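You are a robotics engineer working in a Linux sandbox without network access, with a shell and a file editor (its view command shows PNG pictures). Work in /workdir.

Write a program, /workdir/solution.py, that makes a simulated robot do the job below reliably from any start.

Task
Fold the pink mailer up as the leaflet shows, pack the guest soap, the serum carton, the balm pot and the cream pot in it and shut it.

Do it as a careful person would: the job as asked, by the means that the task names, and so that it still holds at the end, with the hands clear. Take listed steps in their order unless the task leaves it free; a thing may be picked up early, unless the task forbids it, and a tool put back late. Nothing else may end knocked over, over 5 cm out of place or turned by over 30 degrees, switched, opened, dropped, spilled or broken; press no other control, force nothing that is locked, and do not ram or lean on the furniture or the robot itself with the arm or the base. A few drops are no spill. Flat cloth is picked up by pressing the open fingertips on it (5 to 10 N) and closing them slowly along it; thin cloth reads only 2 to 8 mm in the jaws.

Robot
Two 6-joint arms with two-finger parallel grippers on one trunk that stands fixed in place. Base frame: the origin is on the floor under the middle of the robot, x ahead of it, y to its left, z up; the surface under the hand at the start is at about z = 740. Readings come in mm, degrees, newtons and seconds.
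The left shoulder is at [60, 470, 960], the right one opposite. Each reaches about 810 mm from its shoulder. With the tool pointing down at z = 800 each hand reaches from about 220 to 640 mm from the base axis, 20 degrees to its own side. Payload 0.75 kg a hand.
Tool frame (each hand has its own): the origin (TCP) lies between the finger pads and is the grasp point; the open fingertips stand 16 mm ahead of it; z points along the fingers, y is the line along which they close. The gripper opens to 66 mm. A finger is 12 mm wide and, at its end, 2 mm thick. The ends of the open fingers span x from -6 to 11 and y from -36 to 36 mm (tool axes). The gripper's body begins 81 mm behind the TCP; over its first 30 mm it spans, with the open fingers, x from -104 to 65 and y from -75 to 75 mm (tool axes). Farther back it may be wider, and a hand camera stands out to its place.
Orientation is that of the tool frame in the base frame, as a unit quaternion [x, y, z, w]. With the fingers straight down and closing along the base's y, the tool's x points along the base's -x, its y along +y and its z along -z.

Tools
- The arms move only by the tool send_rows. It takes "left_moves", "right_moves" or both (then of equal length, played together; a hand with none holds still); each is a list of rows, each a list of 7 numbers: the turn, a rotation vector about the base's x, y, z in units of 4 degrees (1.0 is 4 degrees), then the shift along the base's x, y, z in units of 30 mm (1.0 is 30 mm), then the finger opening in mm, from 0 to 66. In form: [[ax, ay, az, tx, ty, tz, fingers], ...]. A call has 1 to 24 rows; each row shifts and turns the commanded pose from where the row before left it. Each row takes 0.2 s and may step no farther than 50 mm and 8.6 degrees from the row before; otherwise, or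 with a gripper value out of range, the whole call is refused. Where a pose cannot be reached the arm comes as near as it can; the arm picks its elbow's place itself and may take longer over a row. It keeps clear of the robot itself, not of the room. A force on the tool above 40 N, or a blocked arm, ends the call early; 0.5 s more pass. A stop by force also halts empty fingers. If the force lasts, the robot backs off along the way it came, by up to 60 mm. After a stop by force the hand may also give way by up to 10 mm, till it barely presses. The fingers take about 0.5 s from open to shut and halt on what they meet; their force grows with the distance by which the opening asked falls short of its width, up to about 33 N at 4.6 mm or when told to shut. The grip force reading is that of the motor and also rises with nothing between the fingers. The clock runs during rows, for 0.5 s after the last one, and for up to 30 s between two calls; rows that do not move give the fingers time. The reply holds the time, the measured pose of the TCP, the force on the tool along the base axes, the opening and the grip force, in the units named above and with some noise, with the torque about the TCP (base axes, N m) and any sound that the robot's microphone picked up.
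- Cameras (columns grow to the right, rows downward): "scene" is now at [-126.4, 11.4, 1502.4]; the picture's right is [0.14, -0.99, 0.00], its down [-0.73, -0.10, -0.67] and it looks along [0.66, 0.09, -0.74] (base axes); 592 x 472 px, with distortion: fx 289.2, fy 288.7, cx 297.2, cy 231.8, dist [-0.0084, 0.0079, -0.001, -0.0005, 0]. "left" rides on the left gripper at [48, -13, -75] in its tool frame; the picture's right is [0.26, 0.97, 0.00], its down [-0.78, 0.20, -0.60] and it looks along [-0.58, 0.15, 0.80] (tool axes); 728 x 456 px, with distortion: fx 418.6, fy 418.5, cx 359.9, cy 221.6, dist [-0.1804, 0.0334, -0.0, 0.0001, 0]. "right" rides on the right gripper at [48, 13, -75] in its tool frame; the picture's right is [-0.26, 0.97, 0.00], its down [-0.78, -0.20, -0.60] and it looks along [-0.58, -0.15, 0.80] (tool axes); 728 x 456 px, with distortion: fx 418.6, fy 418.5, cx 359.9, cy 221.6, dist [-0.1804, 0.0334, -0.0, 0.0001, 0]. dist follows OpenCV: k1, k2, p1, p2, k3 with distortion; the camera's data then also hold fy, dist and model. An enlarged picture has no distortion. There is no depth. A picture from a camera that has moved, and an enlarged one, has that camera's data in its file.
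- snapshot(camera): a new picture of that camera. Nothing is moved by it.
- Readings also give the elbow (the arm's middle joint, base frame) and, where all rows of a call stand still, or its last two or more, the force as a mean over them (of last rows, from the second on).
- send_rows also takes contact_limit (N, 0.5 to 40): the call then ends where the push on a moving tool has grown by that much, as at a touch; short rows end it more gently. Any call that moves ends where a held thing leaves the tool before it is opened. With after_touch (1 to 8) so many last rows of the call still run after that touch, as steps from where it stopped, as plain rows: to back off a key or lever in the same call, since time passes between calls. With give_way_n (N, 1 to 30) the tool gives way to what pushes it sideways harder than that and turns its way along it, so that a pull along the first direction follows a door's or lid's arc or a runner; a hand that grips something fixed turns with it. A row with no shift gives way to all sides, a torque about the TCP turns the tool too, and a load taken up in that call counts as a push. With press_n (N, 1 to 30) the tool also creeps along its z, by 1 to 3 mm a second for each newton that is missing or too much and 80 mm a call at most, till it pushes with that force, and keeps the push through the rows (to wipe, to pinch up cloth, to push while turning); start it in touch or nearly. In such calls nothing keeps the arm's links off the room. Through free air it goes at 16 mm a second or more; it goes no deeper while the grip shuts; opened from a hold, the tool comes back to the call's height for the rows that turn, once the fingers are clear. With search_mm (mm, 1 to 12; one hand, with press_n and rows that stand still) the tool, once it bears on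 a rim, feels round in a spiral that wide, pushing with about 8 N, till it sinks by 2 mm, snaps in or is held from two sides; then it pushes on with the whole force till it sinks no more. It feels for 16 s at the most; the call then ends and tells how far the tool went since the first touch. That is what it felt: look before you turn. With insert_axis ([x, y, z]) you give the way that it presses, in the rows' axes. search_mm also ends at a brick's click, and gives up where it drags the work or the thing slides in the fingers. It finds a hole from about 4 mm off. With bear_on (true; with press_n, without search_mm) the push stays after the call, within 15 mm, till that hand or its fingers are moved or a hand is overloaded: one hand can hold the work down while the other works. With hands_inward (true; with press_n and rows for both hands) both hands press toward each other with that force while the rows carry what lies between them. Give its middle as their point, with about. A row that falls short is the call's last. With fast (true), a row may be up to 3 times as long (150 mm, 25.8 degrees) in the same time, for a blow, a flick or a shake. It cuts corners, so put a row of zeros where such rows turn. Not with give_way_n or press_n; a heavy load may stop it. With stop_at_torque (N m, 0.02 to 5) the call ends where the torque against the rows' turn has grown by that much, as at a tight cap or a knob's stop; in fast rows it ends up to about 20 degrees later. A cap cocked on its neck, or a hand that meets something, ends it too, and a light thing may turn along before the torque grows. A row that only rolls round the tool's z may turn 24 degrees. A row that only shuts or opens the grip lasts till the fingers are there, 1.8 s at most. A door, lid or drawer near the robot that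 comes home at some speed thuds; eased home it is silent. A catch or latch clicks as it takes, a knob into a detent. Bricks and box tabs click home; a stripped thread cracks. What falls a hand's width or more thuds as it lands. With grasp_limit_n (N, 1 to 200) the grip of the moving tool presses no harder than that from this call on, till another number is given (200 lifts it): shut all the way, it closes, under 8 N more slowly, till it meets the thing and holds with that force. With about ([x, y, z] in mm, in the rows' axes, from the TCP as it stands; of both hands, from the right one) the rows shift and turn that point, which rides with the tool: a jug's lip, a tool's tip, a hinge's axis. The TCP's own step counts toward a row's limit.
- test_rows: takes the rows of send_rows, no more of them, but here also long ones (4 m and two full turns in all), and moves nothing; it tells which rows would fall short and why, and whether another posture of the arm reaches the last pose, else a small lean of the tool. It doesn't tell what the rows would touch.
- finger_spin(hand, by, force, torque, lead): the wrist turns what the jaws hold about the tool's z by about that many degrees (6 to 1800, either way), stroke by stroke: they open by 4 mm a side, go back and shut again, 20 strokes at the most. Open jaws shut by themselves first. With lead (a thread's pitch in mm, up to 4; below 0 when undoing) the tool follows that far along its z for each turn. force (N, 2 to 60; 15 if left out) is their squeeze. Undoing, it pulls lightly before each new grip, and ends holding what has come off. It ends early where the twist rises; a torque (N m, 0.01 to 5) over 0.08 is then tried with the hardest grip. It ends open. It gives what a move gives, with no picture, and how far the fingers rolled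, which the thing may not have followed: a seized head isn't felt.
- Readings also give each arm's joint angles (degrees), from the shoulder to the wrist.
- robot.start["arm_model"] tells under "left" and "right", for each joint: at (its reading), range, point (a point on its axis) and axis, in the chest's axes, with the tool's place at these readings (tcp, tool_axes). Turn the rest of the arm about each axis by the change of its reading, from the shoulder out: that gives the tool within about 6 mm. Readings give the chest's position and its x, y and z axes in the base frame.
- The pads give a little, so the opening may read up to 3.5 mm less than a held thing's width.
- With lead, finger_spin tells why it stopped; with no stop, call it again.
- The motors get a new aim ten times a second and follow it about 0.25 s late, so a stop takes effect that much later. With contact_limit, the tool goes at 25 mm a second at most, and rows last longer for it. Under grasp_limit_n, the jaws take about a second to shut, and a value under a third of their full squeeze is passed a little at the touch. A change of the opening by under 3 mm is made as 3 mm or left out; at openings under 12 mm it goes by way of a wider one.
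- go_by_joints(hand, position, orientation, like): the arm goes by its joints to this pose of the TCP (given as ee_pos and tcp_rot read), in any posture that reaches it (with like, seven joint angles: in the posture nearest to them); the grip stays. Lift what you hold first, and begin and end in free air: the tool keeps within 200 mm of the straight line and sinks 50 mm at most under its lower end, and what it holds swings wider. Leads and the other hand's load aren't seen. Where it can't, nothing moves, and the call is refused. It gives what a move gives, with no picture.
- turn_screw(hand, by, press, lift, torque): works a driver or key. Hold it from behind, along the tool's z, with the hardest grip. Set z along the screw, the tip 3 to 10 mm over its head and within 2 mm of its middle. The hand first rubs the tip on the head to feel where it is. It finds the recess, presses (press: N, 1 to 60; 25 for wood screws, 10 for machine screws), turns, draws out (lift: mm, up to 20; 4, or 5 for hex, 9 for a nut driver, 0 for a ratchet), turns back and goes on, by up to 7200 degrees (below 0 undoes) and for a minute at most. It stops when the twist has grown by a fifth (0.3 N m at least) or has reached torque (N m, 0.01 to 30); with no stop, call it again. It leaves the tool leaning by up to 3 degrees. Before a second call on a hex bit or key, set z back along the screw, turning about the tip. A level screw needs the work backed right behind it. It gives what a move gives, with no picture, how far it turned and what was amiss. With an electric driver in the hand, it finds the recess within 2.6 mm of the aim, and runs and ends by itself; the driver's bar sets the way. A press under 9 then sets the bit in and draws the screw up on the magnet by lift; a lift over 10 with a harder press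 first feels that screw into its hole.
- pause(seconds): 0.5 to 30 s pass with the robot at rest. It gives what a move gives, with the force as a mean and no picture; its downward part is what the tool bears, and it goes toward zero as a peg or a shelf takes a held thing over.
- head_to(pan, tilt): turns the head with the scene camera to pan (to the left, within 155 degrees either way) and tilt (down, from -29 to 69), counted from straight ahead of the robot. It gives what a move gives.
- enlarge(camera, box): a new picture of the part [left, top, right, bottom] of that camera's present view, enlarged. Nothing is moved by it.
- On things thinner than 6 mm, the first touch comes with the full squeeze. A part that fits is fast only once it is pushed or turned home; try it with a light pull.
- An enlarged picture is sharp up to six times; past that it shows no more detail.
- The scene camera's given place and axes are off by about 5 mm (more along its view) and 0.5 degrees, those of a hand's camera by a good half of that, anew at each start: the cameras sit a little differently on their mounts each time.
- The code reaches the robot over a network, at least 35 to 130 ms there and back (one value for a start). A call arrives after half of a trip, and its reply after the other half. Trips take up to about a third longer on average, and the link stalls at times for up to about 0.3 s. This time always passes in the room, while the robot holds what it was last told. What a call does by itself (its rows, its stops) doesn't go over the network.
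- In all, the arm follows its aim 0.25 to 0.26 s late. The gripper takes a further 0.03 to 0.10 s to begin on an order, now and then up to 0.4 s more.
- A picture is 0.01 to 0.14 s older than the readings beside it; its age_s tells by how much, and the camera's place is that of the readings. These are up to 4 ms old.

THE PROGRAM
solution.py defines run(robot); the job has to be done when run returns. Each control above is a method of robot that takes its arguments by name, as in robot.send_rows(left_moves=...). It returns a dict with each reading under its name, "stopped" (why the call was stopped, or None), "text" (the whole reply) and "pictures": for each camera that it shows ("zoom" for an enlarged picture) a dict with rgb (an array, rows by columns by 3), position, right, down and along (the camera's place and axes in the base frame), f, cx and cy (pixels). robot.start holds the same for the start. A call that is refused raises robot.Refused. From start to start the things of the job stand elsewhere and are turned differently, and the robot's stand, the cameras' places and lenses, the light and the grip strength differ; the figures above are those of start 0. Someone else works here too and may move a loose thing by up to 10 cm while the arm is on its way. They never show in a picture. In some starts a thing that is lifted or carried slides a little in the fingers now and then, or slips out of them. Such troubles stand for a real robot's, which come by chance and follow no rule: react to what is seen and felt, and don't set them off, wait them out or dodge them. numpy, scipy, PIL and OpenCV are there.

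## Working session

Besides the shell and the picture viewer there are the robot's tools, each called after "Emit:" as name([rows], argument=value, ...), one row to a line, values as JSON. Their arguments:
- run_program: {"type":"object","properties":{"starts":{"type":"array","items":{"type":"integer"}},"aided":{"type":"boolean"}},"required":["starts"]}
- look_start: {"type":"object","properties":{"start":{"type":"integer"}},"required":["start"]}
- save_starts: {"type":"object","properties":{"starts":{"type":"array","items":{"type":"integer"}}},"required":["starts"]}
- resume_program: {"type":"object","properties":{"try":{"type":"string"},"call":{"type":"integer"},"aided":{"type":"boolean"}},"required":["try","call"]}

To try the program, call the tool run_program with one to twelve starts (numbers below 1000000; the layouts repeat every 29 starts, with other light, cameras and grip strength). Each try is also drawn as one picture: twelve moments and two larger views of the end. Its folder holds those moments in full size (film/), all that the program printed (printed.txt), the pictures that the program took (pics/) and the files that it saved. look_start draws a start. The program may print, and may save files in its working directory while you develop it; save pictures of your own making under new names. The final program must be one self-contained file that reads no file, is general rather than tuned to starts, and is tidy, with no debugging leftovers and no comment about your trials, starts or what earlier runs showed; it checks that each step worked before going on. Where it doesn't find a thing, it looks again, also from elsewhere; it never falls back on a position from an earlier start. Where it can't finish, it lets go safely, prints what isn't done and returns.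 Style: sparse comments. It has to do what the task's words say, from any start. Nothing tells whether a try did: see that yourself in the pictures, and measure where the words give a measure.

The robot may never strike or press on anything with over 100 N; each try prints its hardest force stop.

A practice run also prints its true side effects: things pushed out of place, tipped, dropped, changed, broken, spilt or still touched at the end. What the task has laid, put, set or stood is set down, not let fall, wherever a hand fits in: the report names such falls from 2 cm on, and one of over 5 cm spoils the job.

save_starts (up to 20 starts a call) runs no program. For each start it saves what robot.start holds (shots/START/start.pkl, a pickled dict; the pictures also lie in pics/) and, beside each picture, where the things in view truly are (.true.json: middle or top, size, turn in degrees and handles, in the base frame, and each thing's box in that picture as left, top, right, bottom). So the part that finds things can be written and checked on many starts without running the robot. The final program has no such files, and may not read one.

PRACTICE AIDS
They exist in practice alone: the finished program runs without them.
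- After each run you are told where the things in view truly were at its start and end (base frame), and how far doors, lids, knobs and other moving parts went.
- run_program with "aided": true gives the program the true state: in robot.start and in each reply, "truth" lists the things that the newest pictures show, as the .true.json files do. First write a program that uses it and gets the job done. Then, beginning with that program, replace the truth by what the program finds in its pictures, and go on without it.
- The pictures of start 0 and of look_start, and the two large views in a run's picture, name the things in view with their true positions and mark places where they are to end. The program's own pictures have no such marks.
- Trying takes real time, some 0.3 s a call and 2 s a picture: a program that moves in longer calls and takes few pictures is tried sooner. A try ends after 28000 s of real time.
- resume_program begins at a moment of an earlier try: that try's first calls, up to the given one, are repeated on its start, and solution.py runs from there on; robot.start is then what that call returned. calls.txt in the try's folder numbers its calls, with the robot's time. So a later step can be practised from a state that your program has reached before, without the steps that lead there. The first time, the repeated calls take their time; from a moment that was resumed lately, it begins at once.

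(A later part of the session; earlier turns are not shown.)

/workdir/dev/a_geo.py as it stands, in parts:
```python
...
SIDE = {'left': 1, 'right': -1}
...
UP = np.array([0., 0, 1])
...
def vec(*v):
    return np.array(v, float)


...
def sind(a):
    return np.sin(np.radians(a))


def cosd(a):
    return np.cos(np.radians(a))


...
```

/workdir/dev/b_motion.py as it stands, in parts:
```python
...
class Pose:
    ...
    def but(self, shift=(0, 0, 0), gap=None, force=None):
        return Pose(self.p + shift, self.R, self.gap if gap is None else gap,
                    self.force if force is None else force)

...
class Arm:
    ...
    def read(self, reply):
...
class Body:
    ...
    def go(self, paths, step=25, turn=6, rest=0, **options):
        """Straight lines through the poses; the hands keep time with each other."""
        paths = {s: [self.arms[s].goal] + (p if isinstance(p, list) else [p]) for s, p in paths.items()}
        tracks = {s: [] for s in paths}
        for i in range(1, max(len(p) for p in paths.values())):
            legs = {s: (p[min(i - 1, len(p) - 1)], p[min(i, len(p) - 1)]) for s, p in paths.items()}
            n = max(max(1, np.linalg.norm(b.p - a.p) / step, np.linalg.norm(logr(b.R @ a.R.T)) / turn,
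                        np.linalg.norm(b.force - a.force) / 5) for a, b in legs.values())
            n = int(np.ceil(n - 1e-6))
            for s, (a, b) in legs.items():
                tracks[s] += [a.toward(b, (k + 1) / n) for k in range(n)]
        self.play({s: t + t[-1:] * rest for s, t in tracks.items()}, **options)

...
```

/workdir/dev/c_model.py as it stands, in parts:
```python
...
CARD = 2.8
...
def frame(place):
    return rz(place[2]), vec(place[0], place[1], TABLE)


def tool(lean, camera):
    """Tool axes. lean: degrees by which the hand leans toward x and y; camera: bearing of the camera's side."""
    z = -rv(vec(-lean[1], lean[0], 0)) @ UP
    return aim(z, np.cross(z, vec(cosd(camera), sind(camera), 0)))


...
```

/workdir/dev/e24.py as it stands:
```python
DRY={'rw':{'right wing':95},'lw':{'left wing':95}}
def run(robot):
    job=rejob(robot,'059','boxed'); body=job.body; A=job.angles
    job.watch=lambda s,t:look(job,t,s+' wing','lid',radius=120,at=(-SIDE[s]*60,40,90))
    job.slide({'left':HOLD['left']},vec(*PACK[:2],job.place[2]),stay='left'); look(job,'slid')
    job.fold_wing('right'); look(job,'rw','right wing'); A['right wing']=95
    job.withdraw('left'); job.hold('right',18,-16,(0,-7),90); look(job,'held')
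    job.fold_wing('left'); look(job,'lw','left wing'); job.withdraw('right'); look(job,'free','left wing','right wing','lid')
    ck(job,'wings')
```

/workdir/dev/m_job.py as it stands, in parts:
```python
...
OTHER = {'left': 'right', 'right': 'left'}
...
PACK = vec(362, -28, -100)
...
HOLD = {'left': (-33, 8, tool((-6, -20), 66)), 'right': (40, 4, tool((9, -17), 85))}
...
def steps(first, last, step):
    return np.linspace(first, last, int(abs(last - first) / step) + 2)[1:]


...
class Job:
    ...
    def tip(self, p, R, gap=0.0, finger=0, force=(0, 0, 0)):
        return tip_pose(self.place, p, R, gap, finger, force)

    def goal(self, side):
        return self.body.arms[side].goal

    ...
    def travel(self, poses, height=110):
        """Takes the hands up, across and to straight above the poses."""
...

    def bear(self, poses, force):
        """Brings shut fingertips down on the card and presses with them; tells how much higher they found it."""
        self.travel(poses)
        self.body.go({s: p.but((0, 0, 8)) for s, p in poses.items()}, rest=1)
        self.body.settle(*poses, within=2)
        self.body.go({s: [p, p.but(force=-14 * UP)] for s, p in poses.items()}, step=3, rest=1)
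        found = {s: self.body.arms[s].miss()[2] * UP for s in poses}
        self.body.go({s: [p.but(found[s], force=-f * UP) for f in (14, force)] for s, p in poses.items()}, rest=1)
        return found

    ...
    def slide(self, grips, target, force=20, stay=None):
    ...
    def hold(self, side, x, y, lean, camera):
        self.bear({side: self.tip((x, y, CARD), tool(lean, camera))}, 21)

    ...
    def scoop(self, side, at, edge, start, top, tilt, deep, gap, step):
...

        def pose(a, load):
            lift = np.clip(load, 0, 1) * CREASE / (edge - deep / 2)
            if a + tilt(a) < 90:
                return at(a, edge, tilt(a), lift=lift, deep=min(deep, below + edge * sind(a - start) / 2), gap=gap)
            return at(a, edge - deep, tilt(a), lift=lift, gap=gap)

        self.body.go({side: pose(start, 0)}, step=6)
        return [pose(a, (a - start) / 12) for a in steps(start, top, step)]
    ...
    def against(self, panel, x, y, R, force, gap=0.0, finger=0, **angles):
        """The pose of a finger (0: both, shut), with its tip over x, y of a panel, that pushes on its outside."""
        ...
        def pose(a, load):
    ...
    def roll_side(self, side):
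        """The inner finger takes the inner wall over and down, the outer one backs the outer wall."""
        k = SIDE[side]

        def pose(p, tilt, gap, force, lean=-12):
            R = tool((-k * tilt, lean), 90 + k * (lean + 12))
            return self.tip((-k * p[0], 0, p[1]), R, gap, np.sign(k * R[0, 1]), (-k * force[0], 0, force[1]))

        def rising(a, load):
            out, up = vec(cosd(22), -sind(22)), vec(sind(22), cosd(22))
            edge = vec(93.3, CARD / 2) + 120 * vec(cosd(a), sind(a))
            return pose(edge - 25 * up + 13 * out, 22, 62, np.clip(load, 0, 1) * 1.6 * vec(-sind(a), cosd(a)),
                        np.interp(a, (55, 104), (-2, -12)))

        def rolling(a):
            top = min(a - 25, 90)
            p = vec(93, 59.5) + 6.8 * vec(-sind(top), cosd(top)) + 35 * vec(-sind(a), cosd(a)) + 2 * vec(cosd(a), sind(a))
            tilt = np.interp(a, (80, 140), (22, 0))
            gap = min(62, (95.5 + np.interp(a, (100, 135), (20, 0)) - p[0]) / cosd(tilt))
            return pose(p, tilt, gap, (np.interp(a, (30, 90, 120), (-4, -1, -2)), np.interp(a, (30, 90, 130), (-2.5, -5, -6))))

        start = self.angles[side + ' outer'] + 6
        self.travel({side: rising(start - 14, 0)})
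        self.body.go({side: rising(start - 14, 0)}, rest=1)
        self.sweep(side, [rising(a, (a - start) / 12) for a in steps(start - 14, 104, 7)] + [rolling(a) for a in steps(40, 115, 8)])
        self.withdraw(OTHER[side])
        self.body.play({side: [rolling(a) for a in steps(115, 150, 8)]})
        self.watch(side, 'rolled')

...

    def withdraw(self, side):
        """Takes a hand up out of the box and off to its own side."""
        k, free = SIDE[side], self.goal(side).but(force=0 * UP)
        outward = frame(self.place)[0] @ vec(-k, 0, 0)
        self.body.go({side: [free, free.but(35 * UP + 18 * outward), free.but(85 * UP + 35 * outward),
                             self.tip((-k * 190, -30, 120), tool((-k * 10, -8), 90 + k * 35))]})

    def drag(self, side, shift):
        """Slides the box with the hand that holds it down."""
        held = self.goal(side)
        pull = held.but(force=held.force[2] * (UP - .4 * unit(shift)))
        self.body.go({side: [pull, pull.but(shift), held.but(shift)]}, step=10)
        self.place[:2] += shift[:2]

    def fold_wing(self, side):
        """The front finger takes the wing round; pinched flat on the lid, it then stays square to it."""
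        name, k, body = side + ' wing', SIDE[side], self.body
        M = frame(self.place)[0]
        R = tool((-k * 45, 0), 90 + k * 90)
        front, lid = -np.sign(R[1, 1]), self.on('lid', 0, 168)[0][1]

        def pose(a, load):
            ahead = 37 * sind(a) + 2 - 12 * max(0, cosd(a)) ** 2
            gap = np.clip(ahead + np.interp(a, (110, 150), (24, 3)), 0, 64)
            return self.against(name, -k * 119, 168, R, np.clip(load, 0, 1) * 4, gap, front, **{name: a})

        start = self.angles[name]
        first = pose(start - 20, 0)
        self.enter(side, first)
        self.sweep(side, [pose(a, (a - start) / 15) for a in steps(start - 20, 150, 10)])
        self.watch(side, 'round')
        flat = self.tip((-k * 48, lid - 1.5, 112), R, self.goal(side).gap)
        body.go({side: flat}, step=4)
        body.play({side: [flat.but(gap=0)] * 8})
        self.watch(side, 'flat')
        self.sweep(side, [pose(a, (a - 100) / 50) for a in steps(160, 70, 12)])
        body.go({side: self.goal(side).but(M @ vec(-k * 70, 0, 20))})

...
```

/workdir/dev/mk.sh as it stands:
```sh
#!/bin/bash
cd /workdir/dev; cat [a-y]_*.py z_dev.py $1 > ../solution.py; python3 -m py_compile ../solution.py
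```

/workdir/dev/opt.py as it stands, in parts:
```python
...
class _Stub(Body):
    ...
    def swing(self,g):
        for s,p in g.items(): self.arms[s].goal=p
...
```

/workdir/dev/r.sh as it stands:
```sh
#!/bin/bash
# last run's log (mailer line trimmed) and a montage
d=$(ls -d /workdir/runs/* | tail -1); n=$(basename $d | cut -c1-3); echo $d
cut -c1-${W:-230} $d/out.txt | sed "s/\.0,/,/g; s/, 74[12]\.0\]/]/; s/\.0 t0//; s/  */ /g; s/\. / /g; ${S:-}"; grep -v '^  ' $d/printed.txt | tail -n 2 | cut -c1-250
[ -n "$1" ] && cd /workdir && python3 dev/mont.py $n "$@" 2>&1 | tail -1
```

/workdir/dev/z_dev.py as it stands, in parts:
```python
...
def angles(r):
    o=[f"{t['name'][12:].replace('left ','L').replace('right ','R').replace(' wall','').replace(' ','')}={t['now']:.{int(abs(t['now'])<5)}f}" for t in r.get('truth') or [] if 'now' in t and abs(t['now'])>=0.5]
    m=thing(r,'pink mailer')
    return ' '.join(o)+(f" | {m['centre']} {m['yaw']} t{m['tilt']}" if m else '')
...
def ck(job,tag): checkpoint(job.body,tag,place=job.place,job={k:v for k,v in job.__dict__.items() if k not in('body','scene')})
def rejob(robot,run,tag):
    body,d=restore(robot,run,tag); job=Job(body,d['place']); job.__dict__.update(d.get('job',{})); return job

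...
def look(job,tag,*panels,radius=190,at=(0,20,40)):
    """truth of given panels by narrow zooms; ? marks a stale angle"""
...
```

```bash
cd /workdir/dev; cat dry.py opt.py mont.py; cat t9.py
```

```text
# offline: plays solution.py with an ideal robot; reports reach, joint slack, plate, hand-hand and hand-panel distances
import sys,os,types
from off import handpts,cloud,panelpts,cKDTree
os.chdir('/workdir/tmp')
G={'__name__':'sol'}; exec(compile(open('/workdir/solution.py').read(),'solution.py','exec'),G); globals().update({k:v for k,v in G.items() if k[0]!='_'})
S={}; JOB=[]
def low(k,v,tag=''):
    if k not in S or v<S[k][0]: S[k]=(v,tag)
def play(self,tracks,**o):
    n=max(len(t) for t in tracks.values())
    for i in range(n):
        for s,t in tracks.items(): a=self.arms[s]; a.row(t[min(i,len(t)-1)]); a.q=a.target.copy(); a.gap=a.goal.gap
        for s,t in tracks.items():
            if JOB: JOB[0].angles.update(getattr(t[min(i,len(t)-1)],'fold',{}))
        C={s:cloud(s,a.goal)[1] for s,a in self.arms.items()}; A={s:np.vstack(list(c.values())) for s,c in C.items()}
        for s in tracks:
            a=self.arms[s]; low(s[0]+'W',604-np.linalg.norm(a.goal.p-HAND*a.goal.R[:,2]-shoulder(s))); low(s[0]+'slack',slack(a.q),str(np.minimum(a.q-LIMITS[:,0],LIMITS[:,1]-a.q).argmin()+1)); low(s[0]+'q5',abs(a.q[4]))
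            low(s[0]+'plate',np.hypot(np.maximum(A[s][:,0]-170,0),np.maximum(A[s][:,2]-850,0)).min())
            low(s[0]+'table',min(v[:,2].min() for k,v in C[s].items() if k!='finger')-TABLE)
            if JOB and PAN:
                key=(tuple(JOB[0].place),tuple(JOB[0].angles.values()))
                if PAN[0]!=key: PAN[:]=[key,{n:cKDTree(P) for n,P in panelpts(JOB[0].place,JOB[0].angles,5).items()}]
                for nme,T in PAN[1].items():
                    for k,v in C[s].items():
                        if k!='finger' or (T.data[:,2].max()>755 and ('-f' in sys.argv or SW)): low(f'{s[0]}.{k}/{nme}',T.query(v,distance_upper_bound=12)[0].min()+8,where(a) if '-w' in sys.argv else '')
        if np.linalg.norm(self.arms['left'].goal.p-self.arms['right'].goal.p)<450: low('hands',*min((cKDTree(u).query(v)[0].min(),k+'-'+j+(where(self.arms[list(tracks)[0]]) if JOB else '') if '-w' in sys.argv else '') for k,u in C['left'].items() for j,v in C['right'].items()))
PAN=[None]; SW=[]
_sw=Body.swing
def sw(self,g): SW.append(1); _sw(self,g); SW.clear()
Body.swing=sw
def where(a):
    M,O=frame(JOB[0].place); return str(((a.goal.p+16.5*a.goal.R[:,2]-O)@M).round().astype(int)).replace(' ',',')+str([int(v) for v in JOB[0].angles.values() if v>10])
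def report(tag):
    print(tag,'|',' '.join(f"{k}={v-(8 if '/' in k else 0):.0f}{'#'+t if t else ''}" for k,(v,t) in S.items() if v<(18 if '/' in k else 25))); S.clear()
def loc(self,tag='loc',*a,**k): JOB[:]=[self]; report(tag); return {}
Body.play=play; Arm.learn=lambda *a:None; Job.locate=loc; Body.call=lambda *a,**k:{}
G['look']=lambda job,tag,*p,**k:(job.angles.update({k:v for k,v in G.get('DRY',{}).get(tag,{}).items()}),job.locate(tag))
Job.watch=lambda j,s,t:j.locate(t); G['items']=lambda j,t:j.locate(t); Job.find=lambda j,n:(vec(350,300,748),10); Body.reply={'text':'','left_grip_force':0}
G['hpeek']=G['peek']=G['note']=G['ck']=G['checkpoint']=lambda *a,**k:None
_lf=Job.lifter
def lf(self,panel,*a,**k):
    at=_lf(self,panel,*a,**k); JOB[:]=[self]
    def f(angle,*a,**k):
        p=at(angle,*a,**k)
        if len(a)>3 or 'lift' in k: p.fold={panel:angle}
        return p
    return f
Job.lifter=lf
_ag=Job.against
def ag(self,panel,x,y,R,force,*a,**k):
    p=_ag(self,panel,x,y,R,force,*a,**k); JOB[:]=[self]
    if force>0: p.fold={n:v for n,v in k.items() if n in PANELS}
    return p
Job.against=ag
_sl,_be,_ri=Job.slide,Job.bear,Job.rise
def sl(self,grips,target,*a,**k):
    def be(*a,**k): r=_be(self,*a,**k); JOB.clear(); return r
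    def ri(*a,**k): self.place=target.copy(); JOB[:]=[self]; _ri(self,*a,**k)
    self.bear,self.rise=be,ri; _sl(self,grips,target,*a,**k); del self.bear,self.rise
Job.slide=sl
try: G['run'](types.SimpleNamespace(start={'text':''}))
except Failed as e:
    import traceback; report('FAILED '+str(e)); print([f'{f.name}:{f.lineno}' for f in traceback.extract_tb(e.__traceback__)][1:])
report('end')
# offline: fast clearance of hands against panels, each other, plate, table, reach
from off import *
from scipy.optimize import differential_evolution
def _edges(o):
    h=cv2.convexHull(np.array(o,np.float32))[:,0].astype(float); d=np.roll(h,-1,0)-h; n=np.c_[d[:,1],-d[:,0]]; n/=np.linalg.norm(n,axis=1)[:,None]
    if ((h.mean(0)-h[0])@n[0])>0: n=-n
    return n,(n*h).sum(1)
EDG={n:_edges(p[3]) for n,p in PANELS.items()}
_HP={}
def hp(side,gap):
    k=(side,round(gap/2)*2)
    if k not in _HP:
        d=handpts(side,k[1]); F=d.pop('finger'); d={n:(v if n!='motor' else v[::3]) for n,v in d.items()}
        d['f+']=F[F[:,1]>=0]; d['f-']=F[F[:,1]<=0]
        _HP[k]=(np.vstack(list(d.values())),np.concatenate([[n]*len(v) for n,v in d.items()]))
    return _HP[k]
def boxes(side,gap):
    c=-13*SIDE[side]; g=gap/2
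    return np.array([[-20,20,-75,75,-97,-73],[-32,32,-35,35,-215,-97],[-110,-62,-22,22,-133,-87],[-62,-20,-15,15,-125,-100],[25,66,c-12,c+12,-98,-76],
      [-27,27,-g-26,g+26,-73,-35],[-19,19,-g-20,g+20,-35,-10],[-11,11,-g-11,g+11,-10,16]],float)
def clear(poses,place,angles,skip=(),fm=6):
    """dict of margins (mm); skip: panels that fingers may touch"""
    M,O=frame(place); F=fold(angles); out={}; W={}
    for s,p in poses.items():
        P,L=hp(s,p.gap); P=p.p+P@p.R.T; q=ik(s,p.p,p.R); w=np.linalg.norm(p.p-HAND*p.R[:,2]-shoulder(s))
        out[s[0]+'W']=(604-w)*.7
        if q is not None:
            out[s[0]+'slack']=slack(q); out[s[0]+'q5']=abs(q[4])*1.2
            _,_,J,A=chain(s,q); E,Wr=J[2],J[3]; a=unit(np.cross(A[3],UP)); b=np.cross(A[3],a)
            u=np.arange(0,360,60.)[:,None]; fo=(Wr+(E-Wr)*np.linspace(0,1,16)[:,None,None]+28*(cosd(u)*a+sind(u)*b)).reshape(-1,3)
            P=np.vstack([P,fo]); L=np.r_[L,['fore']*len(fo)]
        W[s]=P; fin=(L=='f+')|(L=='f-')
        out[s[0]+'plate']=np.maximum(P[:,0]-170,P[:,2]-850).min()*.8; out[s[0]+'table']=P[~fin,2].min()-TABLE
        Q=(P-O)@M
        for n,(R,t) in F.items():
            V=(Q-t)@R; d=np.maximum(np.abs(V[:,2]-1.4)-1.4,(V[:,:2]@EDG[n][0].T-EDG[n][1]).max(1))
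            flat=np.abs(R[2,2])>.995 and (R@vec(*PANELS[n][3][0],0)+t)[2]<8
            if n in skip or s[0]+':'+n in skip or flat: d=np.where(fin,99,d)
            else: d=d+fm*fin
            i=d.argmin(); out[f'{s[0]}.{L[i]}/{n}']=d[i]
    if len(W)==2:
        d=[]
        for s in W:
            o=poses[OTHER[s]]; V=(W[s]-o.p)@o.R; B=boxes(OTHER[s],o.gap)
            d.append(np.maximum(B[:,None,0::2]-V,V-B[:,None,1::2]).max(2).min())
        out['hands']=min(d)
    return out
def worst(seq,place,n=6):
    S={}
    for i,(poses,angles,skip) in enumerate(seq):
        for k,v in clear(poses,place,angles,skip).items():
            if k not in S or v<S[k][0]: S[k]=(v,i)
    return sorted((v,k,i) for k,(v,i) in S.items())[:n]
def show(seq,place,n=7): return ' '.join(f'{k}={v:.0f}@{i}' for v,k,i in worst(seq,place,n))
_F=[None]
def _cost(x):
    f,place,pen=_F[0]
    try: w=worst(f(x),place,3)
    except Exception: return 99
    return -min(w[0][0],25)-.1*min(w[2][0],30)+(pen(x) if pen else 0)
def best(f,bounds,place,pen=None,it=25,pop=8,seed=0):
    import multiprocessing as mp
    _F[0]=(f,place,pen)
    with mp.Pool() as pool: r=differential_evolution(_cost,bounds,maxiter=it,popsize=pop,seed=seed,polish=False,workers=pool.map,updating='deferred',tol=0)
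    print(r.x.round(0),show(f(r.x),place)); return r.x
def job_at(place,**angles):
    j=Job(None,place); j.angles.update({k.replace('_',' '):v for k,v in angles.items()}); return j
class _Stub(Body):
    """records the poses of a step, without a robot"""
    def __init__(self,goals):
        self.log=[]; self.arms={}; self.reply={'text':''}
        for s in SIDE:
            a=Arm.__new__(Arm); a.side=s; a.goal=goals.get(s,PARK[s]); a.offset=np.zeros(6); a.miss=lambda:np.zeros(3); self.arms[s]=a
    def play(self,tracks,**o):
        for i in range(max(len(t) for t in tracks.values())):
            for s,t in tracks.items(): self.arms[s].goal=t[min(i,len(t)-1)]
            self.log.append({s:a.goal for s,a in self.arms.items()})
    def swing(self,g):
        for s,p in g.items(): self.arms[s].goal=p
    def settle(self,*a,**k): pass
def record(job,fn,side,every=3,**goals):
    job.body=_Stub(goals); job.locate=job.watch=lambda *a,**k:None; fn(); return [l[side] for l in job.body.log][::every]

def arm(seq,side,place):
    S={}
    for i,p in enumerate(seq):
        for k,v in clear({side:p},place,{},list(PANELS)).items():
            if '/' not in k and (k not in S or v<S[k][0]): S[k]=(v,i)
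    return ' '.join(f'{k}={v:.0f}@{i}' for k,(v,i) in S.items())
BOX=dict(front=89,back=89,**{s+'_'+n:90 for s in SIDE for n in('front_ear','back_ear','outer','top','inner')})
import cv2, numpy as np, sys, glob, os
def mont(files,out,cols=3,w=592):
    ims=[]
    for f in files:
        im=cv2.imread(f); h=int(w*0.8)
        s=min(w/im.shape[1],h/im.shape[0]); im=cv2.resize(im,None,fx=s,fy=s,interpolation=cv2.INTER_AREA if s<1 else cv2.INTER_CUBIC)
        c=np.zeros((h,w,3),np.uint8); c[:im.shape[0],:im.shape[1]]=im[:h,:w]
        cv2.putText(c,os.path.basename(f)[:-4],(4,18),0,0.6,(0,0,255),2); ims.append(c)
    while len(ims)%cols: ims.append(np.zeros_like(ims[0]))
    cv2.imwrite(out,np.vstack([np.hstack(ims[i:i+cols]) for i in range(0,len(ims),cols)]))
if __name__=='__main__':
    d=sorted(glob.glob('/workdir/runs/%s*'%sys.argv[1]))[-1]
    cols=int(sys.argv[2]); w=int(sys.argv[3]); fs=[]
    for p in sys.argv[4:]: fs+=sorted(glob.glob(f'{d}/pics/{p}.png')+glob.glob(f'{d}/{p}.png'))
    print(len(fs)); mont(fs,'/workdir/tmp/m.png',cols,w)
from opt import *
place=vec(360,-30,-97)
W=dict(left_wing=95,right_wing=95)
j=job_at(place,**BOX,**W); s1=record(j,lambda:j.crease_tuck(80),'left',1)
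print('tuck',len(s1),arm(s1,'left',place),show([({'left':p},j.angles,['tuck']) for p in s1[-42:]],place))
j.angles['tuck']=40; s2=record(j,lambda:j.close_lid(),'left',1,left=s1[-1])
print('lid',len(s2),arm(s2,'left',place))
def f(x):
    h=j.tip((89,x[0],61),tool((x[1],x[2]),x[3]))
    return [({'left':p,'right':h},{**j.angles,'lid':l,'tuck':t},['l:'+n for n in PANELS]+['right '+n for n in('top','outer','inner','front ear','back ear')]) for p,l,t in zip(s1[-14:-13]+s2[20:50:6],(0,15,30,45,60,90),(80,114,114,114,114,90))]
best(f,[(-30,10),(10,45),(-15,15),(-60,100)],place,it=12,pop=6)
side='left';j=job_at(place,**BOX,right_wing=95); seq=record(j,lambda:j.fold_wing(side),side,1)[-50:]
def f(x):
    h=j.tip((x[0],x[1],CARD),tool((x[2],x[3]),x[4]))
    return [({'right':h},j.angles,['base'])]+[({side:p,'right':h},j.angles,['l:'+n for n in PANELS]+['base']) for p in seq[20:30:4]]
best(f,[(0,55),(-25,15),(-10,25),(-28,0),(0,120)],place,it=12,pop=6)
```

```bash
cd /workdir/dev; python3 - <<'E'
s=open('b_motion.py').read()
s=s.replace('''        """Straight lines through the poses; the hands keep time with each other."""
''','''        """Straight lines through the poses; the hands keep time with each other."""
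        if not paths:
            return
''')
open('b_motion.py','w').write(s)
E
./mk.sh e24.py; OMP_NUM_THREADS=1 python3 dry.py -w
```

```text
slid | lslack=20#6
round | lslack=21#6
flat | 
rw | lslack=21#6
held | lslack=14#6 rslack=24#2 r.cube/lid=4#[,54,-21,,95][89, 89, 89, 89, 89, 91, 88, 89, 89, 89, 89, 89, 95] r.rail/tuck=1#[,81,-13,112][89, 89, 89, 89, 89, 91, 88, 89, 89, 89, 89, 89, 95] r.motor/tuck=6#[,67,-20,103][89, 89, 89, 89, 89, 91, 88, 89, 89, 89, 89, 89, 95] r.cube/tuck=3#[,46,-21,,93][89, 89, 89, 89, 89, 91, 88, 89, 89, 89, 89, 89, 95] r.finger/right wing=1#[,74,-17,107][89, 89, 89, 89, 89, 91, 88, 89, 89, 89, 89, 89, 95]
round | lslack=23#2 rslack=24#2
flat | 
lw | rslack=24#2
free | rslack=24#2
end | 
```

```bash
cd /workdir/dev; cat > e24.py <<'E'
DRY={'rw':{'right wing':95},'lw':{'left wing':95}}
def run(robot):
    job=rejob(robot,'059','boxed'); body=job.body; A=job.angles
    job.watch=lambda s,t:look(job,t,s+' wing','lid',radius=120,at=(-SIDE[s]*60,40,90))
    job.slide({'left':HOLD['left']},vec(*PACK[:2],job.place[2]),stay='left'); look(job,'slid')
    job.fold_wing('right'); look(job,'rw','right wing'); A['right wing']=95
    job.withdraw('left')
    R=tool((0,-12),90)
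    body.go({'right':job.tip((170,-50,110),job.goal('right').R@np.eye(3) if 0 else frame(job.place)[0].T@job.goal('right').R)})
    body.swing({'right':job.tip((150,-55,110),R)}); body.go({'right':[job.tip((18,-45,110),R)]})
    job.hold('right',18,-20,(0,-12),90); look(job,'held')
    job.fold_wing('left'); look(job,'lw','left wing'); job.withdraw('right'); look(job,'free','left wing','right wing','lid')
    ck(job,'wings')
E
./mk.sh e24.py; OMP_NUM_THREADS=1 python3 dry.py -w
```

```text
slid | lslack=20#6
round | lslack=21#6
flat | 
rw | lslack=21#6
held | lslack=14#6 rslack=24#2 rq5=24 rplate=8
round | lslack=23#2 rslack=24#2
flat | 
lw | rslack=24#2
free | rslack=24#2
end | 
```

Emit:
resume_program(try="059_start24", call=360, aided=true)

```text
start 24: the program crashed; ended at 646 s after 46 calls; force stops 0; side effects: none; picture: runs/060_start24/film.png
truly, at the start (base frame, mm): pink mailer middle [257.0, -28.0, 741.0], turned -62.0 degrees; guest soap middle [352.0, 307.0, 758.0], turned 2.0 degrees; pink mailer inside top [261.0, -26.0, 743.0], turned -62.0 degrees; serum carton middle [441.0, 403.0, 759.0], turned -7.0 degrees; balm pot middle [445.0, 307.0, 757.0], turned 8.0 degrees; cream pot middle [351.0, 403.0, 759.0], turned -14.0 degrees; pink mailer back wall middle [333.0, 13.0, 741.0], turned to -0.0 degrees (shut 90.0, open 0.0); pink mailer left back ear middle [277.0, 113.0, 741.0], turned to 0.0 degrees (shut 90.0, open 0.0); pink mailer left outer wall middle [199.0, 80.0, 741.0], turned to -0.0 degrees (shut 90.0, open 0.0); pink mailer lid middle [406.0, 53.0, 741.0], turned to -0.0 degrees (shut 90.0, open 0.0); pink mailer front wall middle [183.0, -69.0, 741.0], turned to 0.0 degrees (shut 90.0, open 0.0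); pink mailer left lid wing middle [358.0, 144.0, 741.0], turned to 0.0 degrees (shut 90.0, open 0.0); pink mailer right back ear middle [386.0, -89.0, 741.0], turned to 0.0 degrees (shut 90.0, open 0.0); pink mailer right outer wall middle [316.0, -136.0, 741.0], turned to -0.0 degrees (shut 90.0, open 0.0); pink mailer right lid wing middle [456.0, -38.0, 741.0], turned to 0.0 degrees (shut 90.0, open 0.0); pink mailer right wall top middle [331.0, -164.0, 741.0], turned to 0.0 degrees (shut 90.0, open 0.0)
truly, at the end (base frame, mm): pink mailer middle [358.0, -26.0, 741.0], turned -100.0 degrees; guest soap middle [352.0, 307.0, 758.0], turned 2.0 degrees; pink mailer inside top [362.0, -27.0, 743.0], turned -100.0 degrees; serum carton middle [441.0, 403.0, 759.0], turned -7.0 degrees; balm pot middle [445.0, 307.0, 757.0], turned 8.0 degrees; cream pot middle [351.0, 403.0, 759.0], turned -14.0 degrees; pink mailer left lid wing middle [418.0, 68.0, 854.0], turned to 7.6 degrees (shut 90.0, open 0.0); pink mailer right lid wing middle [369.0, -115.0, 851.0], turned to 79.5 degrees (shut 90.0, open 0.0); pink mailer right wall top middle [343.0, -115.0, 800.0], turned to 89.8 degrees (shut 90.0, open 0.0); pink mailer right front ear middle [312.0, -110.0, 769.0], turned to 89.5 degrees (shut 90.0, open 0.0); pink mailer right outer wall middle [343.0, -119.0, 771.0], turned to 89.5 degrees (shut 90.0, open 0.0); pink mailer right inner wall middle [344.0, -111.0, 771.0], turned to 89.5 degrees (shut 90.0, open 0.0); pink mailer left wall top middle [373.0, 63.0, 799.0], turned to 91.0 degrees (shut 90.0, open 0.0); pink mailer left outer wall middle [374.0, 66.0, 771.0], turned to 89.5 degrees (shut 90.0, open 0.0); pink mailer left inner wall middle [373.0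, 59.0, 771.0], turned to 88.3 degrees (shut 90.0, open 0.0); pink mailer lid middle [404.0, -34.0, 854.0], turned to 8.7 degrees (shut 90.0, open 0.0)
truly, parts that move: pink mailer back wall turns from 90 (shut) to 0 (open) degrees: -0 at the start, -0 to 91.3 on the way, 91.3 at the end; pink mailer left back ear turns from 90 (shut) to 0 (open) degrees: 0 at the start, 0 to 89.5 on the way, 89.5 at the end; pink mailer left outer wall turns from 90 (shut) to 0 (open) degrees: -0 at the start, -0 to 89.5 on the way, 89.5 at the end; pink mailer lid turns from 90 (shut) to 0 (open) degrees: -0 at the start, -4.6 to 16.7 on the way, 8.7 at the end; pink mailer front wall turns from 90 (shut) to 0 (open) degrees: 0 at the start, 0 to 89.4 on the way, 87.4 at the end; pink mailer left lid wing turns from 90 (shut) to 0 (open) degrees: 0 at the start, 0 to 14.3 on the way, 7.6 at the end; pink mailer right back ear turns from 90 (shut) to 0 (open) degrees: 0 at the start, 0 to 90 on the way, 89.5 at the end; pink mailer right outer wall turns from 90 (shut) to 0 (open) degrees: -0 at the start, -0 to 90.5 on the way, 89.5 at the end
Traceback (most recent call last):
  File "solution.py", line 1168, in run
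    ck(job,'wings')
    ~~^^^^^^^^^^^^^
  File "solution.py", line 1115, in ck
    def ck(job,tag): checkpoint(job.body,tag,place=job.place,job={k:v for k,v in job.__dict__.items() if k not in('body','scene')})
                     ~~~~~~~~~~^^^^^^^^^^^^^^^^^^^^^^^^^^^^^^^^^^^^^^^^^^^^^^^^^^^^^^^^^^^^^^^^^^^^^^^^^^^^^^^^^^^^^^^^^^^^^^^^^^^^
  File "solution.py", line 1058, in checkpoint
    pickle.dump(dict(arms={s:{**{k:v for k,v in a.__dict__.items() if k!='lens'},'goal':a.goal.__dict__} for s,a in body.arms.items()},calls=CALLS[0],**extra),open(f'ck_{tag}.pkl','wb')); note('== checkpoint',tag,'call',CALLS[0])
    ~~~~~~~~~~~^^^^^^^^^^^^^^^^^^^^^^^^^^^^^^^^^^^^^^^^^^^^^^^^^^^^^^^^^^^^^^^^^^^^^^^^^^^^^^^^^^^^^^^^^^^^^^^^^^^^^^^^^^^^^^^^^^^^^^^^^^^^^^^^^^^^^^^^^^^^^^^^^^^^^^^^^^^^^^^^^^^^^^^^^^^
AttributeError: Can't get local object 'run.<locals>.<lambda>'
```

```bash
cd /workdir/dev; sed -i "s/if k not in('body','scene')/if k not in('body','scene','watch')/" z_dev.py; S='s/[LR]outer=[0-9.]* //g; s/[LR]top=[0-9.]* //g; s/[LR]inner=[0-9.]* //g; s/[LR][a-z]*ear=[0-9.]* //g' W=250 ./r.sh 3 440 'v/*'
```

```text
/workdir/runs/060_start24
367 slid back=90 Lwalltop=91 front=89 Rlidwing=1.2 Rwalltop=90 | [368, -25] -107 l: miss[-8.8 3.7 -0.3] F[-3 3 20.] g0 r: miss[-2.5 0.2 0.7] F[-3 -0 -0.] g0
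 
372 round Rlidwing=155 back=89 lid=-4.6 Lwalltop=91 front=89 Rwalltop=90 tuckflap=1.0 | [367, -25] -108 l: miss[-7.6 3.3 -0.3] F[-0 5 19.] g0 r: miss[1.9 8.5 1.8] F[ 3 -3 1.] g24
 right wing=155.3 lid=-4.6
375 flat Rlidwing=172 lid=-1.6 back=88 Lwalltop=91 front=89 Rwalltop=90 tuckflap=1.0 | [367, -25] -108 l: miss[-7.8 3.2 -0.3] F[-1 5 18.] g0 r: miss[1.4 2.5 0.1] F[ 7 -3 6.] g6
 right wing=172.0 lid=-1.6
378 rw back=89 Lwalltop=91 front=89 Rlidwing=95 lid=-1.5 | [367, -25] -108 l: miss[-7.9 3.2 -0.4] F[-3 -2 19.] g0 r: miss[-2.1 3.3 -1.1] F[-2 1 -1.] g58
 right wing=95.1
390 held front=89 back=89 Rwalltop=90 Lwalltop=91 | [367, -26] -108 l: miss[ 1.3 -0.3 -0.8] F[ 1 3 -1.] g0 r: miss[ 2.1 0.3 -0 ] F[ 2 -0 22.] g0
 
395 round front=89 Llidwing=14 lid=12 back=91 Rwalltop=90 Lwalltop=91 | [367, -25] -107 l: miss[-8.3 10.9 3.9] F[-3 -2 1.] g23 r: miss[ 2 -0.4 0 ] F[ 1 3 21.] g0
 left wing=13.7 lid=12.3
398 flat front=89 Llidwing=9 lid=7 back=91 Rwalltop=90 tuckflap=1.0 | [367, -25] -107 l: miss[-4.6 5.1 0.9] F[-3 -2 0.] g0 r: miss[ 1.9 -0.4 0 ] F[ 1 3 21.] g0
 left wing=9.3 lid=7.0
401 lw front=87 back=91 Llidwing=8 Rwalltop=90 | [360, -19] -101 l: miss[-2 1.7 0.6] F[ 1 3 -1.] g58 r: miss[ 0.2 -5.6 0.1] F[ 0 -3 23.] g0
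 left wing=7.6
403 free Llidwing=8 Rlidwing=80 Rwalltop=90 Lwalltop=91 | [358, -26] -100 l: miss[-1.9 1.5 0.6] F[ 0 3 -0.] g58 r: miss[-1.5 -0.8 -3.1] F[-3 1 -0.] g0
 left wing=7.6 right wing=79.5 lid=8.7
Traceback (most recent call last):
AttributeError: Can't get local object 'run.<locals>.<lambda>'
9
```

View /workdir/tmp/m.png

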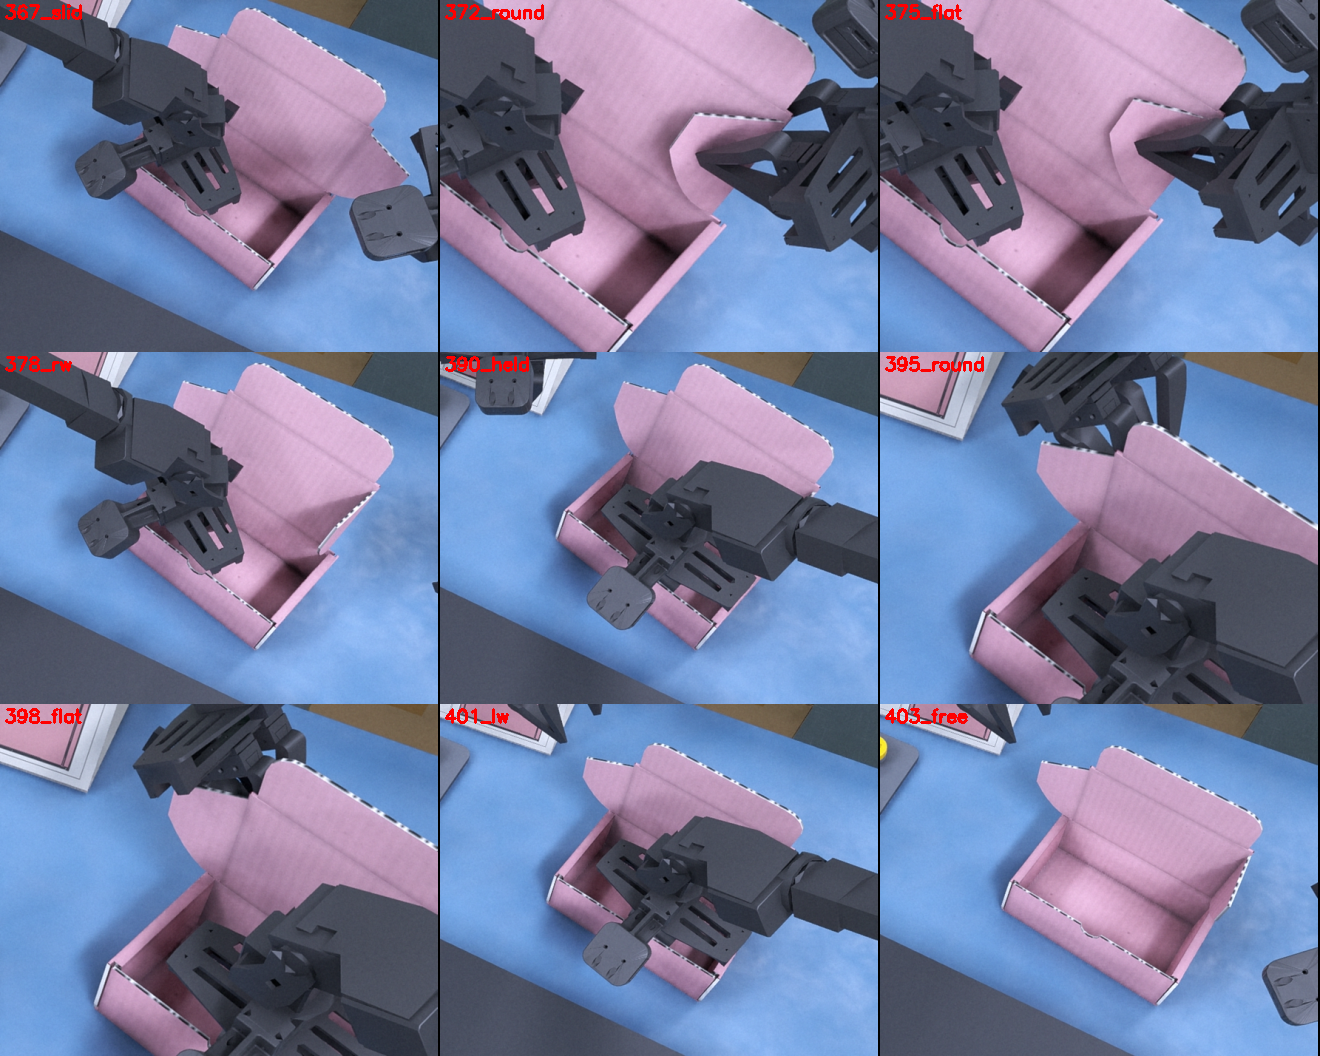

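```bash
cd /workdir/dev; python3 - <<'E'
s=open('m_job.py').read()
a=s.index("        def pose(a, load):\n            ahead = 37")
b=s.index("        start = self.angles[name]\n        first = pose(start - 20, 0)")
s=s[:a]+'''        def pose(a, load):
            r, load = np.interp(a, (90, 130), (41, 36)), np.clip(load, 0, 1)
            gap = np.clip(r * sind(a) + np.interp(a, (0, 90, 110, 150), (14, 26, 26, 5)), 0, 64)
            give = {'lid': self.angles['lid'] + 11 * load * max(0, cosd(a))}
            return self.against(name, -k * (82.3 + r), 168, R, load * 4.5, gap, front, **give, **{name: a})

'''+s[b:]
s=s.replace('''[pose(a, (a - 100) / 50) for a in steps(160, 70, 12)])''','''[pose(a, (a - 100) / 50) for a in steps(160, 70, 12)])''')
a=s.index("    def withdraw(self, side):"); b=s.index("    def drag(self")
s=s[:a]+'''    def station(self, side):
        return self.tip((-SIDE[side] * 170, -45, 115), tool((-SIDE[side] * 6, -10), 90 + SIDE[side] * 20))

    def reach_in(self, side):
        """Comes in along the front wall and holds the base down."""
        x, y, R = HOLD[side]
        self.body.swing({side: self.station(side)})
        self.body.go({side: self.tip((x, -40, 105), R)})
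        self.bear({side: self.tip((x, y, CARD), R)}, 21, 105)

    def withdraw(self, side):
        """Takes a hand up out of the box and along the front wall to its own side."""
        M, origin = frame(self.place)
        free = self.goal(side).but(force=0 * UP)
        x, y, z = (free.p - origin) @ M
        self.body.go({side: [free, free.but(M @ vec(-SIDE[side] * 18, -8, 35)),
                             free.but(M @ vec(-SIDE[side] * 30, -42 - y, 100)), self.station(side)]})

'''+s[b:]
s=s.replace('''    def bear(self, poses, force):
        """Brings shut fingertips down on the card and presses with them; tells how much higher they found it."""
        self.travel(poses)
        self.body.go({s: p.but((0, 0, 8))''','''    def bear(self, poses, force, near=None):
        """Brings shut fingertips down on the card and presses with them; tells how much higher they found it."""
        if not near:
            self.travel(poses)
        self.body.go({s: p.but((0, 0, 8))''')
open('m_job.py','w').write(s)
E
cat > e24.py <<'E'
DRY={'rw':{'right wing':95},'lw':{'left wing':95}}
def run(robot):
    job=rejob(robot,'059','boxed'); body=job.body; A=job.angles
    HOLD['right']=(25,-5,tool((5,-17),88))
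    job.watch=lambda s,t:look(job,t,s+' wing','lid',radius=120,at=(-SIDE[s]*60,40,90))
    job.slide({'left':HOLD['left']},vec(*PACK[:2],job.place[2]),stay='left'); look(job,'slid')
    job.fold_wing('right'); look(job,'rw','right wing'); A['right wing']=95
    job.withdraw('left'); job.reach_in('right'); look(job,'held','right wing')
    job.fold_wing('left'); look(job,'lw','left wing'); job.withdraw('right'); look(job,'free','left wing','right wing','lid')
    ck(job,'wings')
E
./mk.sh e24.py; OMP_NUM_THREADS=1 python3 dry.py -w -f | sed 's/\[89[^]]*\]//g'
```

```text
slid | lslack=20#6
round | r.finger/lid=3#[,53,,48,113] r.finger/tuck=7#[,53,,48,113] r.finger/right wing=1#[,53,,48,113] lslack=21#6 l.finger/front=9#[-33,,,8,,,3] l.cube/lid=5#[-33,,,8,,,3]
flat | r.finger/lid=1#[,48,,55,112] r.finger/tuck=3#[,48,,55,112] r.finger/right wing=1#[,48,,55,112]
rw | r.finger/lid=3#[,53,,48,113] r.finger/tuck=8#[,53,,48,113] r.finger/right wing=1#[,53,,48,113] lslack=21#6 l.finger/front=9#[-33,,,8,,,3]
held | lslack=19#6 l.finger/front=9#[-33,,,8,,,3] r.finger/front=6#[25,-5,,5]
round | lslack=23#2 l.finger/lid=3#[-53,,48,113] l.finger/tuck=7#[-53,,48,113] l.finger/left wing=1#[-53,,48,113] r.finger/front=6#[25,-5,,3] r.motor/right wing=9#[25,-5,,3]
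flat | l.finger/lid=1#[-48,,55,112] l.finger/tuck=3#[-48,,55,112] l.finger/left wing=1#[-48,,55,112]
lw | l.finger/lid=3#[-53,,48,113] l.finger/tuck=8#[-53,,48,113] l.finger/left wing=1#[-53,,48,113] r.finger/front=6#[25,-5,,3]
free | r.finger/front=6#[25,-5,,3] r.cube/right wing=1#[,43,-13,,38]
end | 
```

```bash
cd /workdir/dev; python3 - <<'E'
s=open('m_job.py').read()
s=s.replace("def withdraw(self, side):","def withdraw(self, side, aside=0):")
s=s.replace("vec(-SIDE[side] * 18, -8, 35)","vec(-SIDE[side] * aside, -10, 35)").replace("vec(-SIDE[side] * 30, -42 - y, 100)","vec(-SIDE[side] * 2 * aside, -42 - y, 100)")
s=s.replace("self.withdraw(OTHER[side])","self.withdraw(OTHER[side], 18)")
open('m_job.py','w').write(s)
E
sed -i 's/(25,-5,tool((5,-17),88))/(20,-2,tool((5,-17),88))/' e24.py; ./mk.sh e24.py; OMP_NUM_THREADS=1 python3 dry.py -w -f | sed 's/\[89[^]]*\]//g' | tail -3
```

```text
lw | l.finger/lid=3#[-53,,48,113] l.finger/tuck=8#[-53,,48,113] l.finger/left wing=1#[-53,,48,113] r.finger/front=9#[20,-2,,3]
free | r.finger/front=9#[20,-2,,3]
end | 
```

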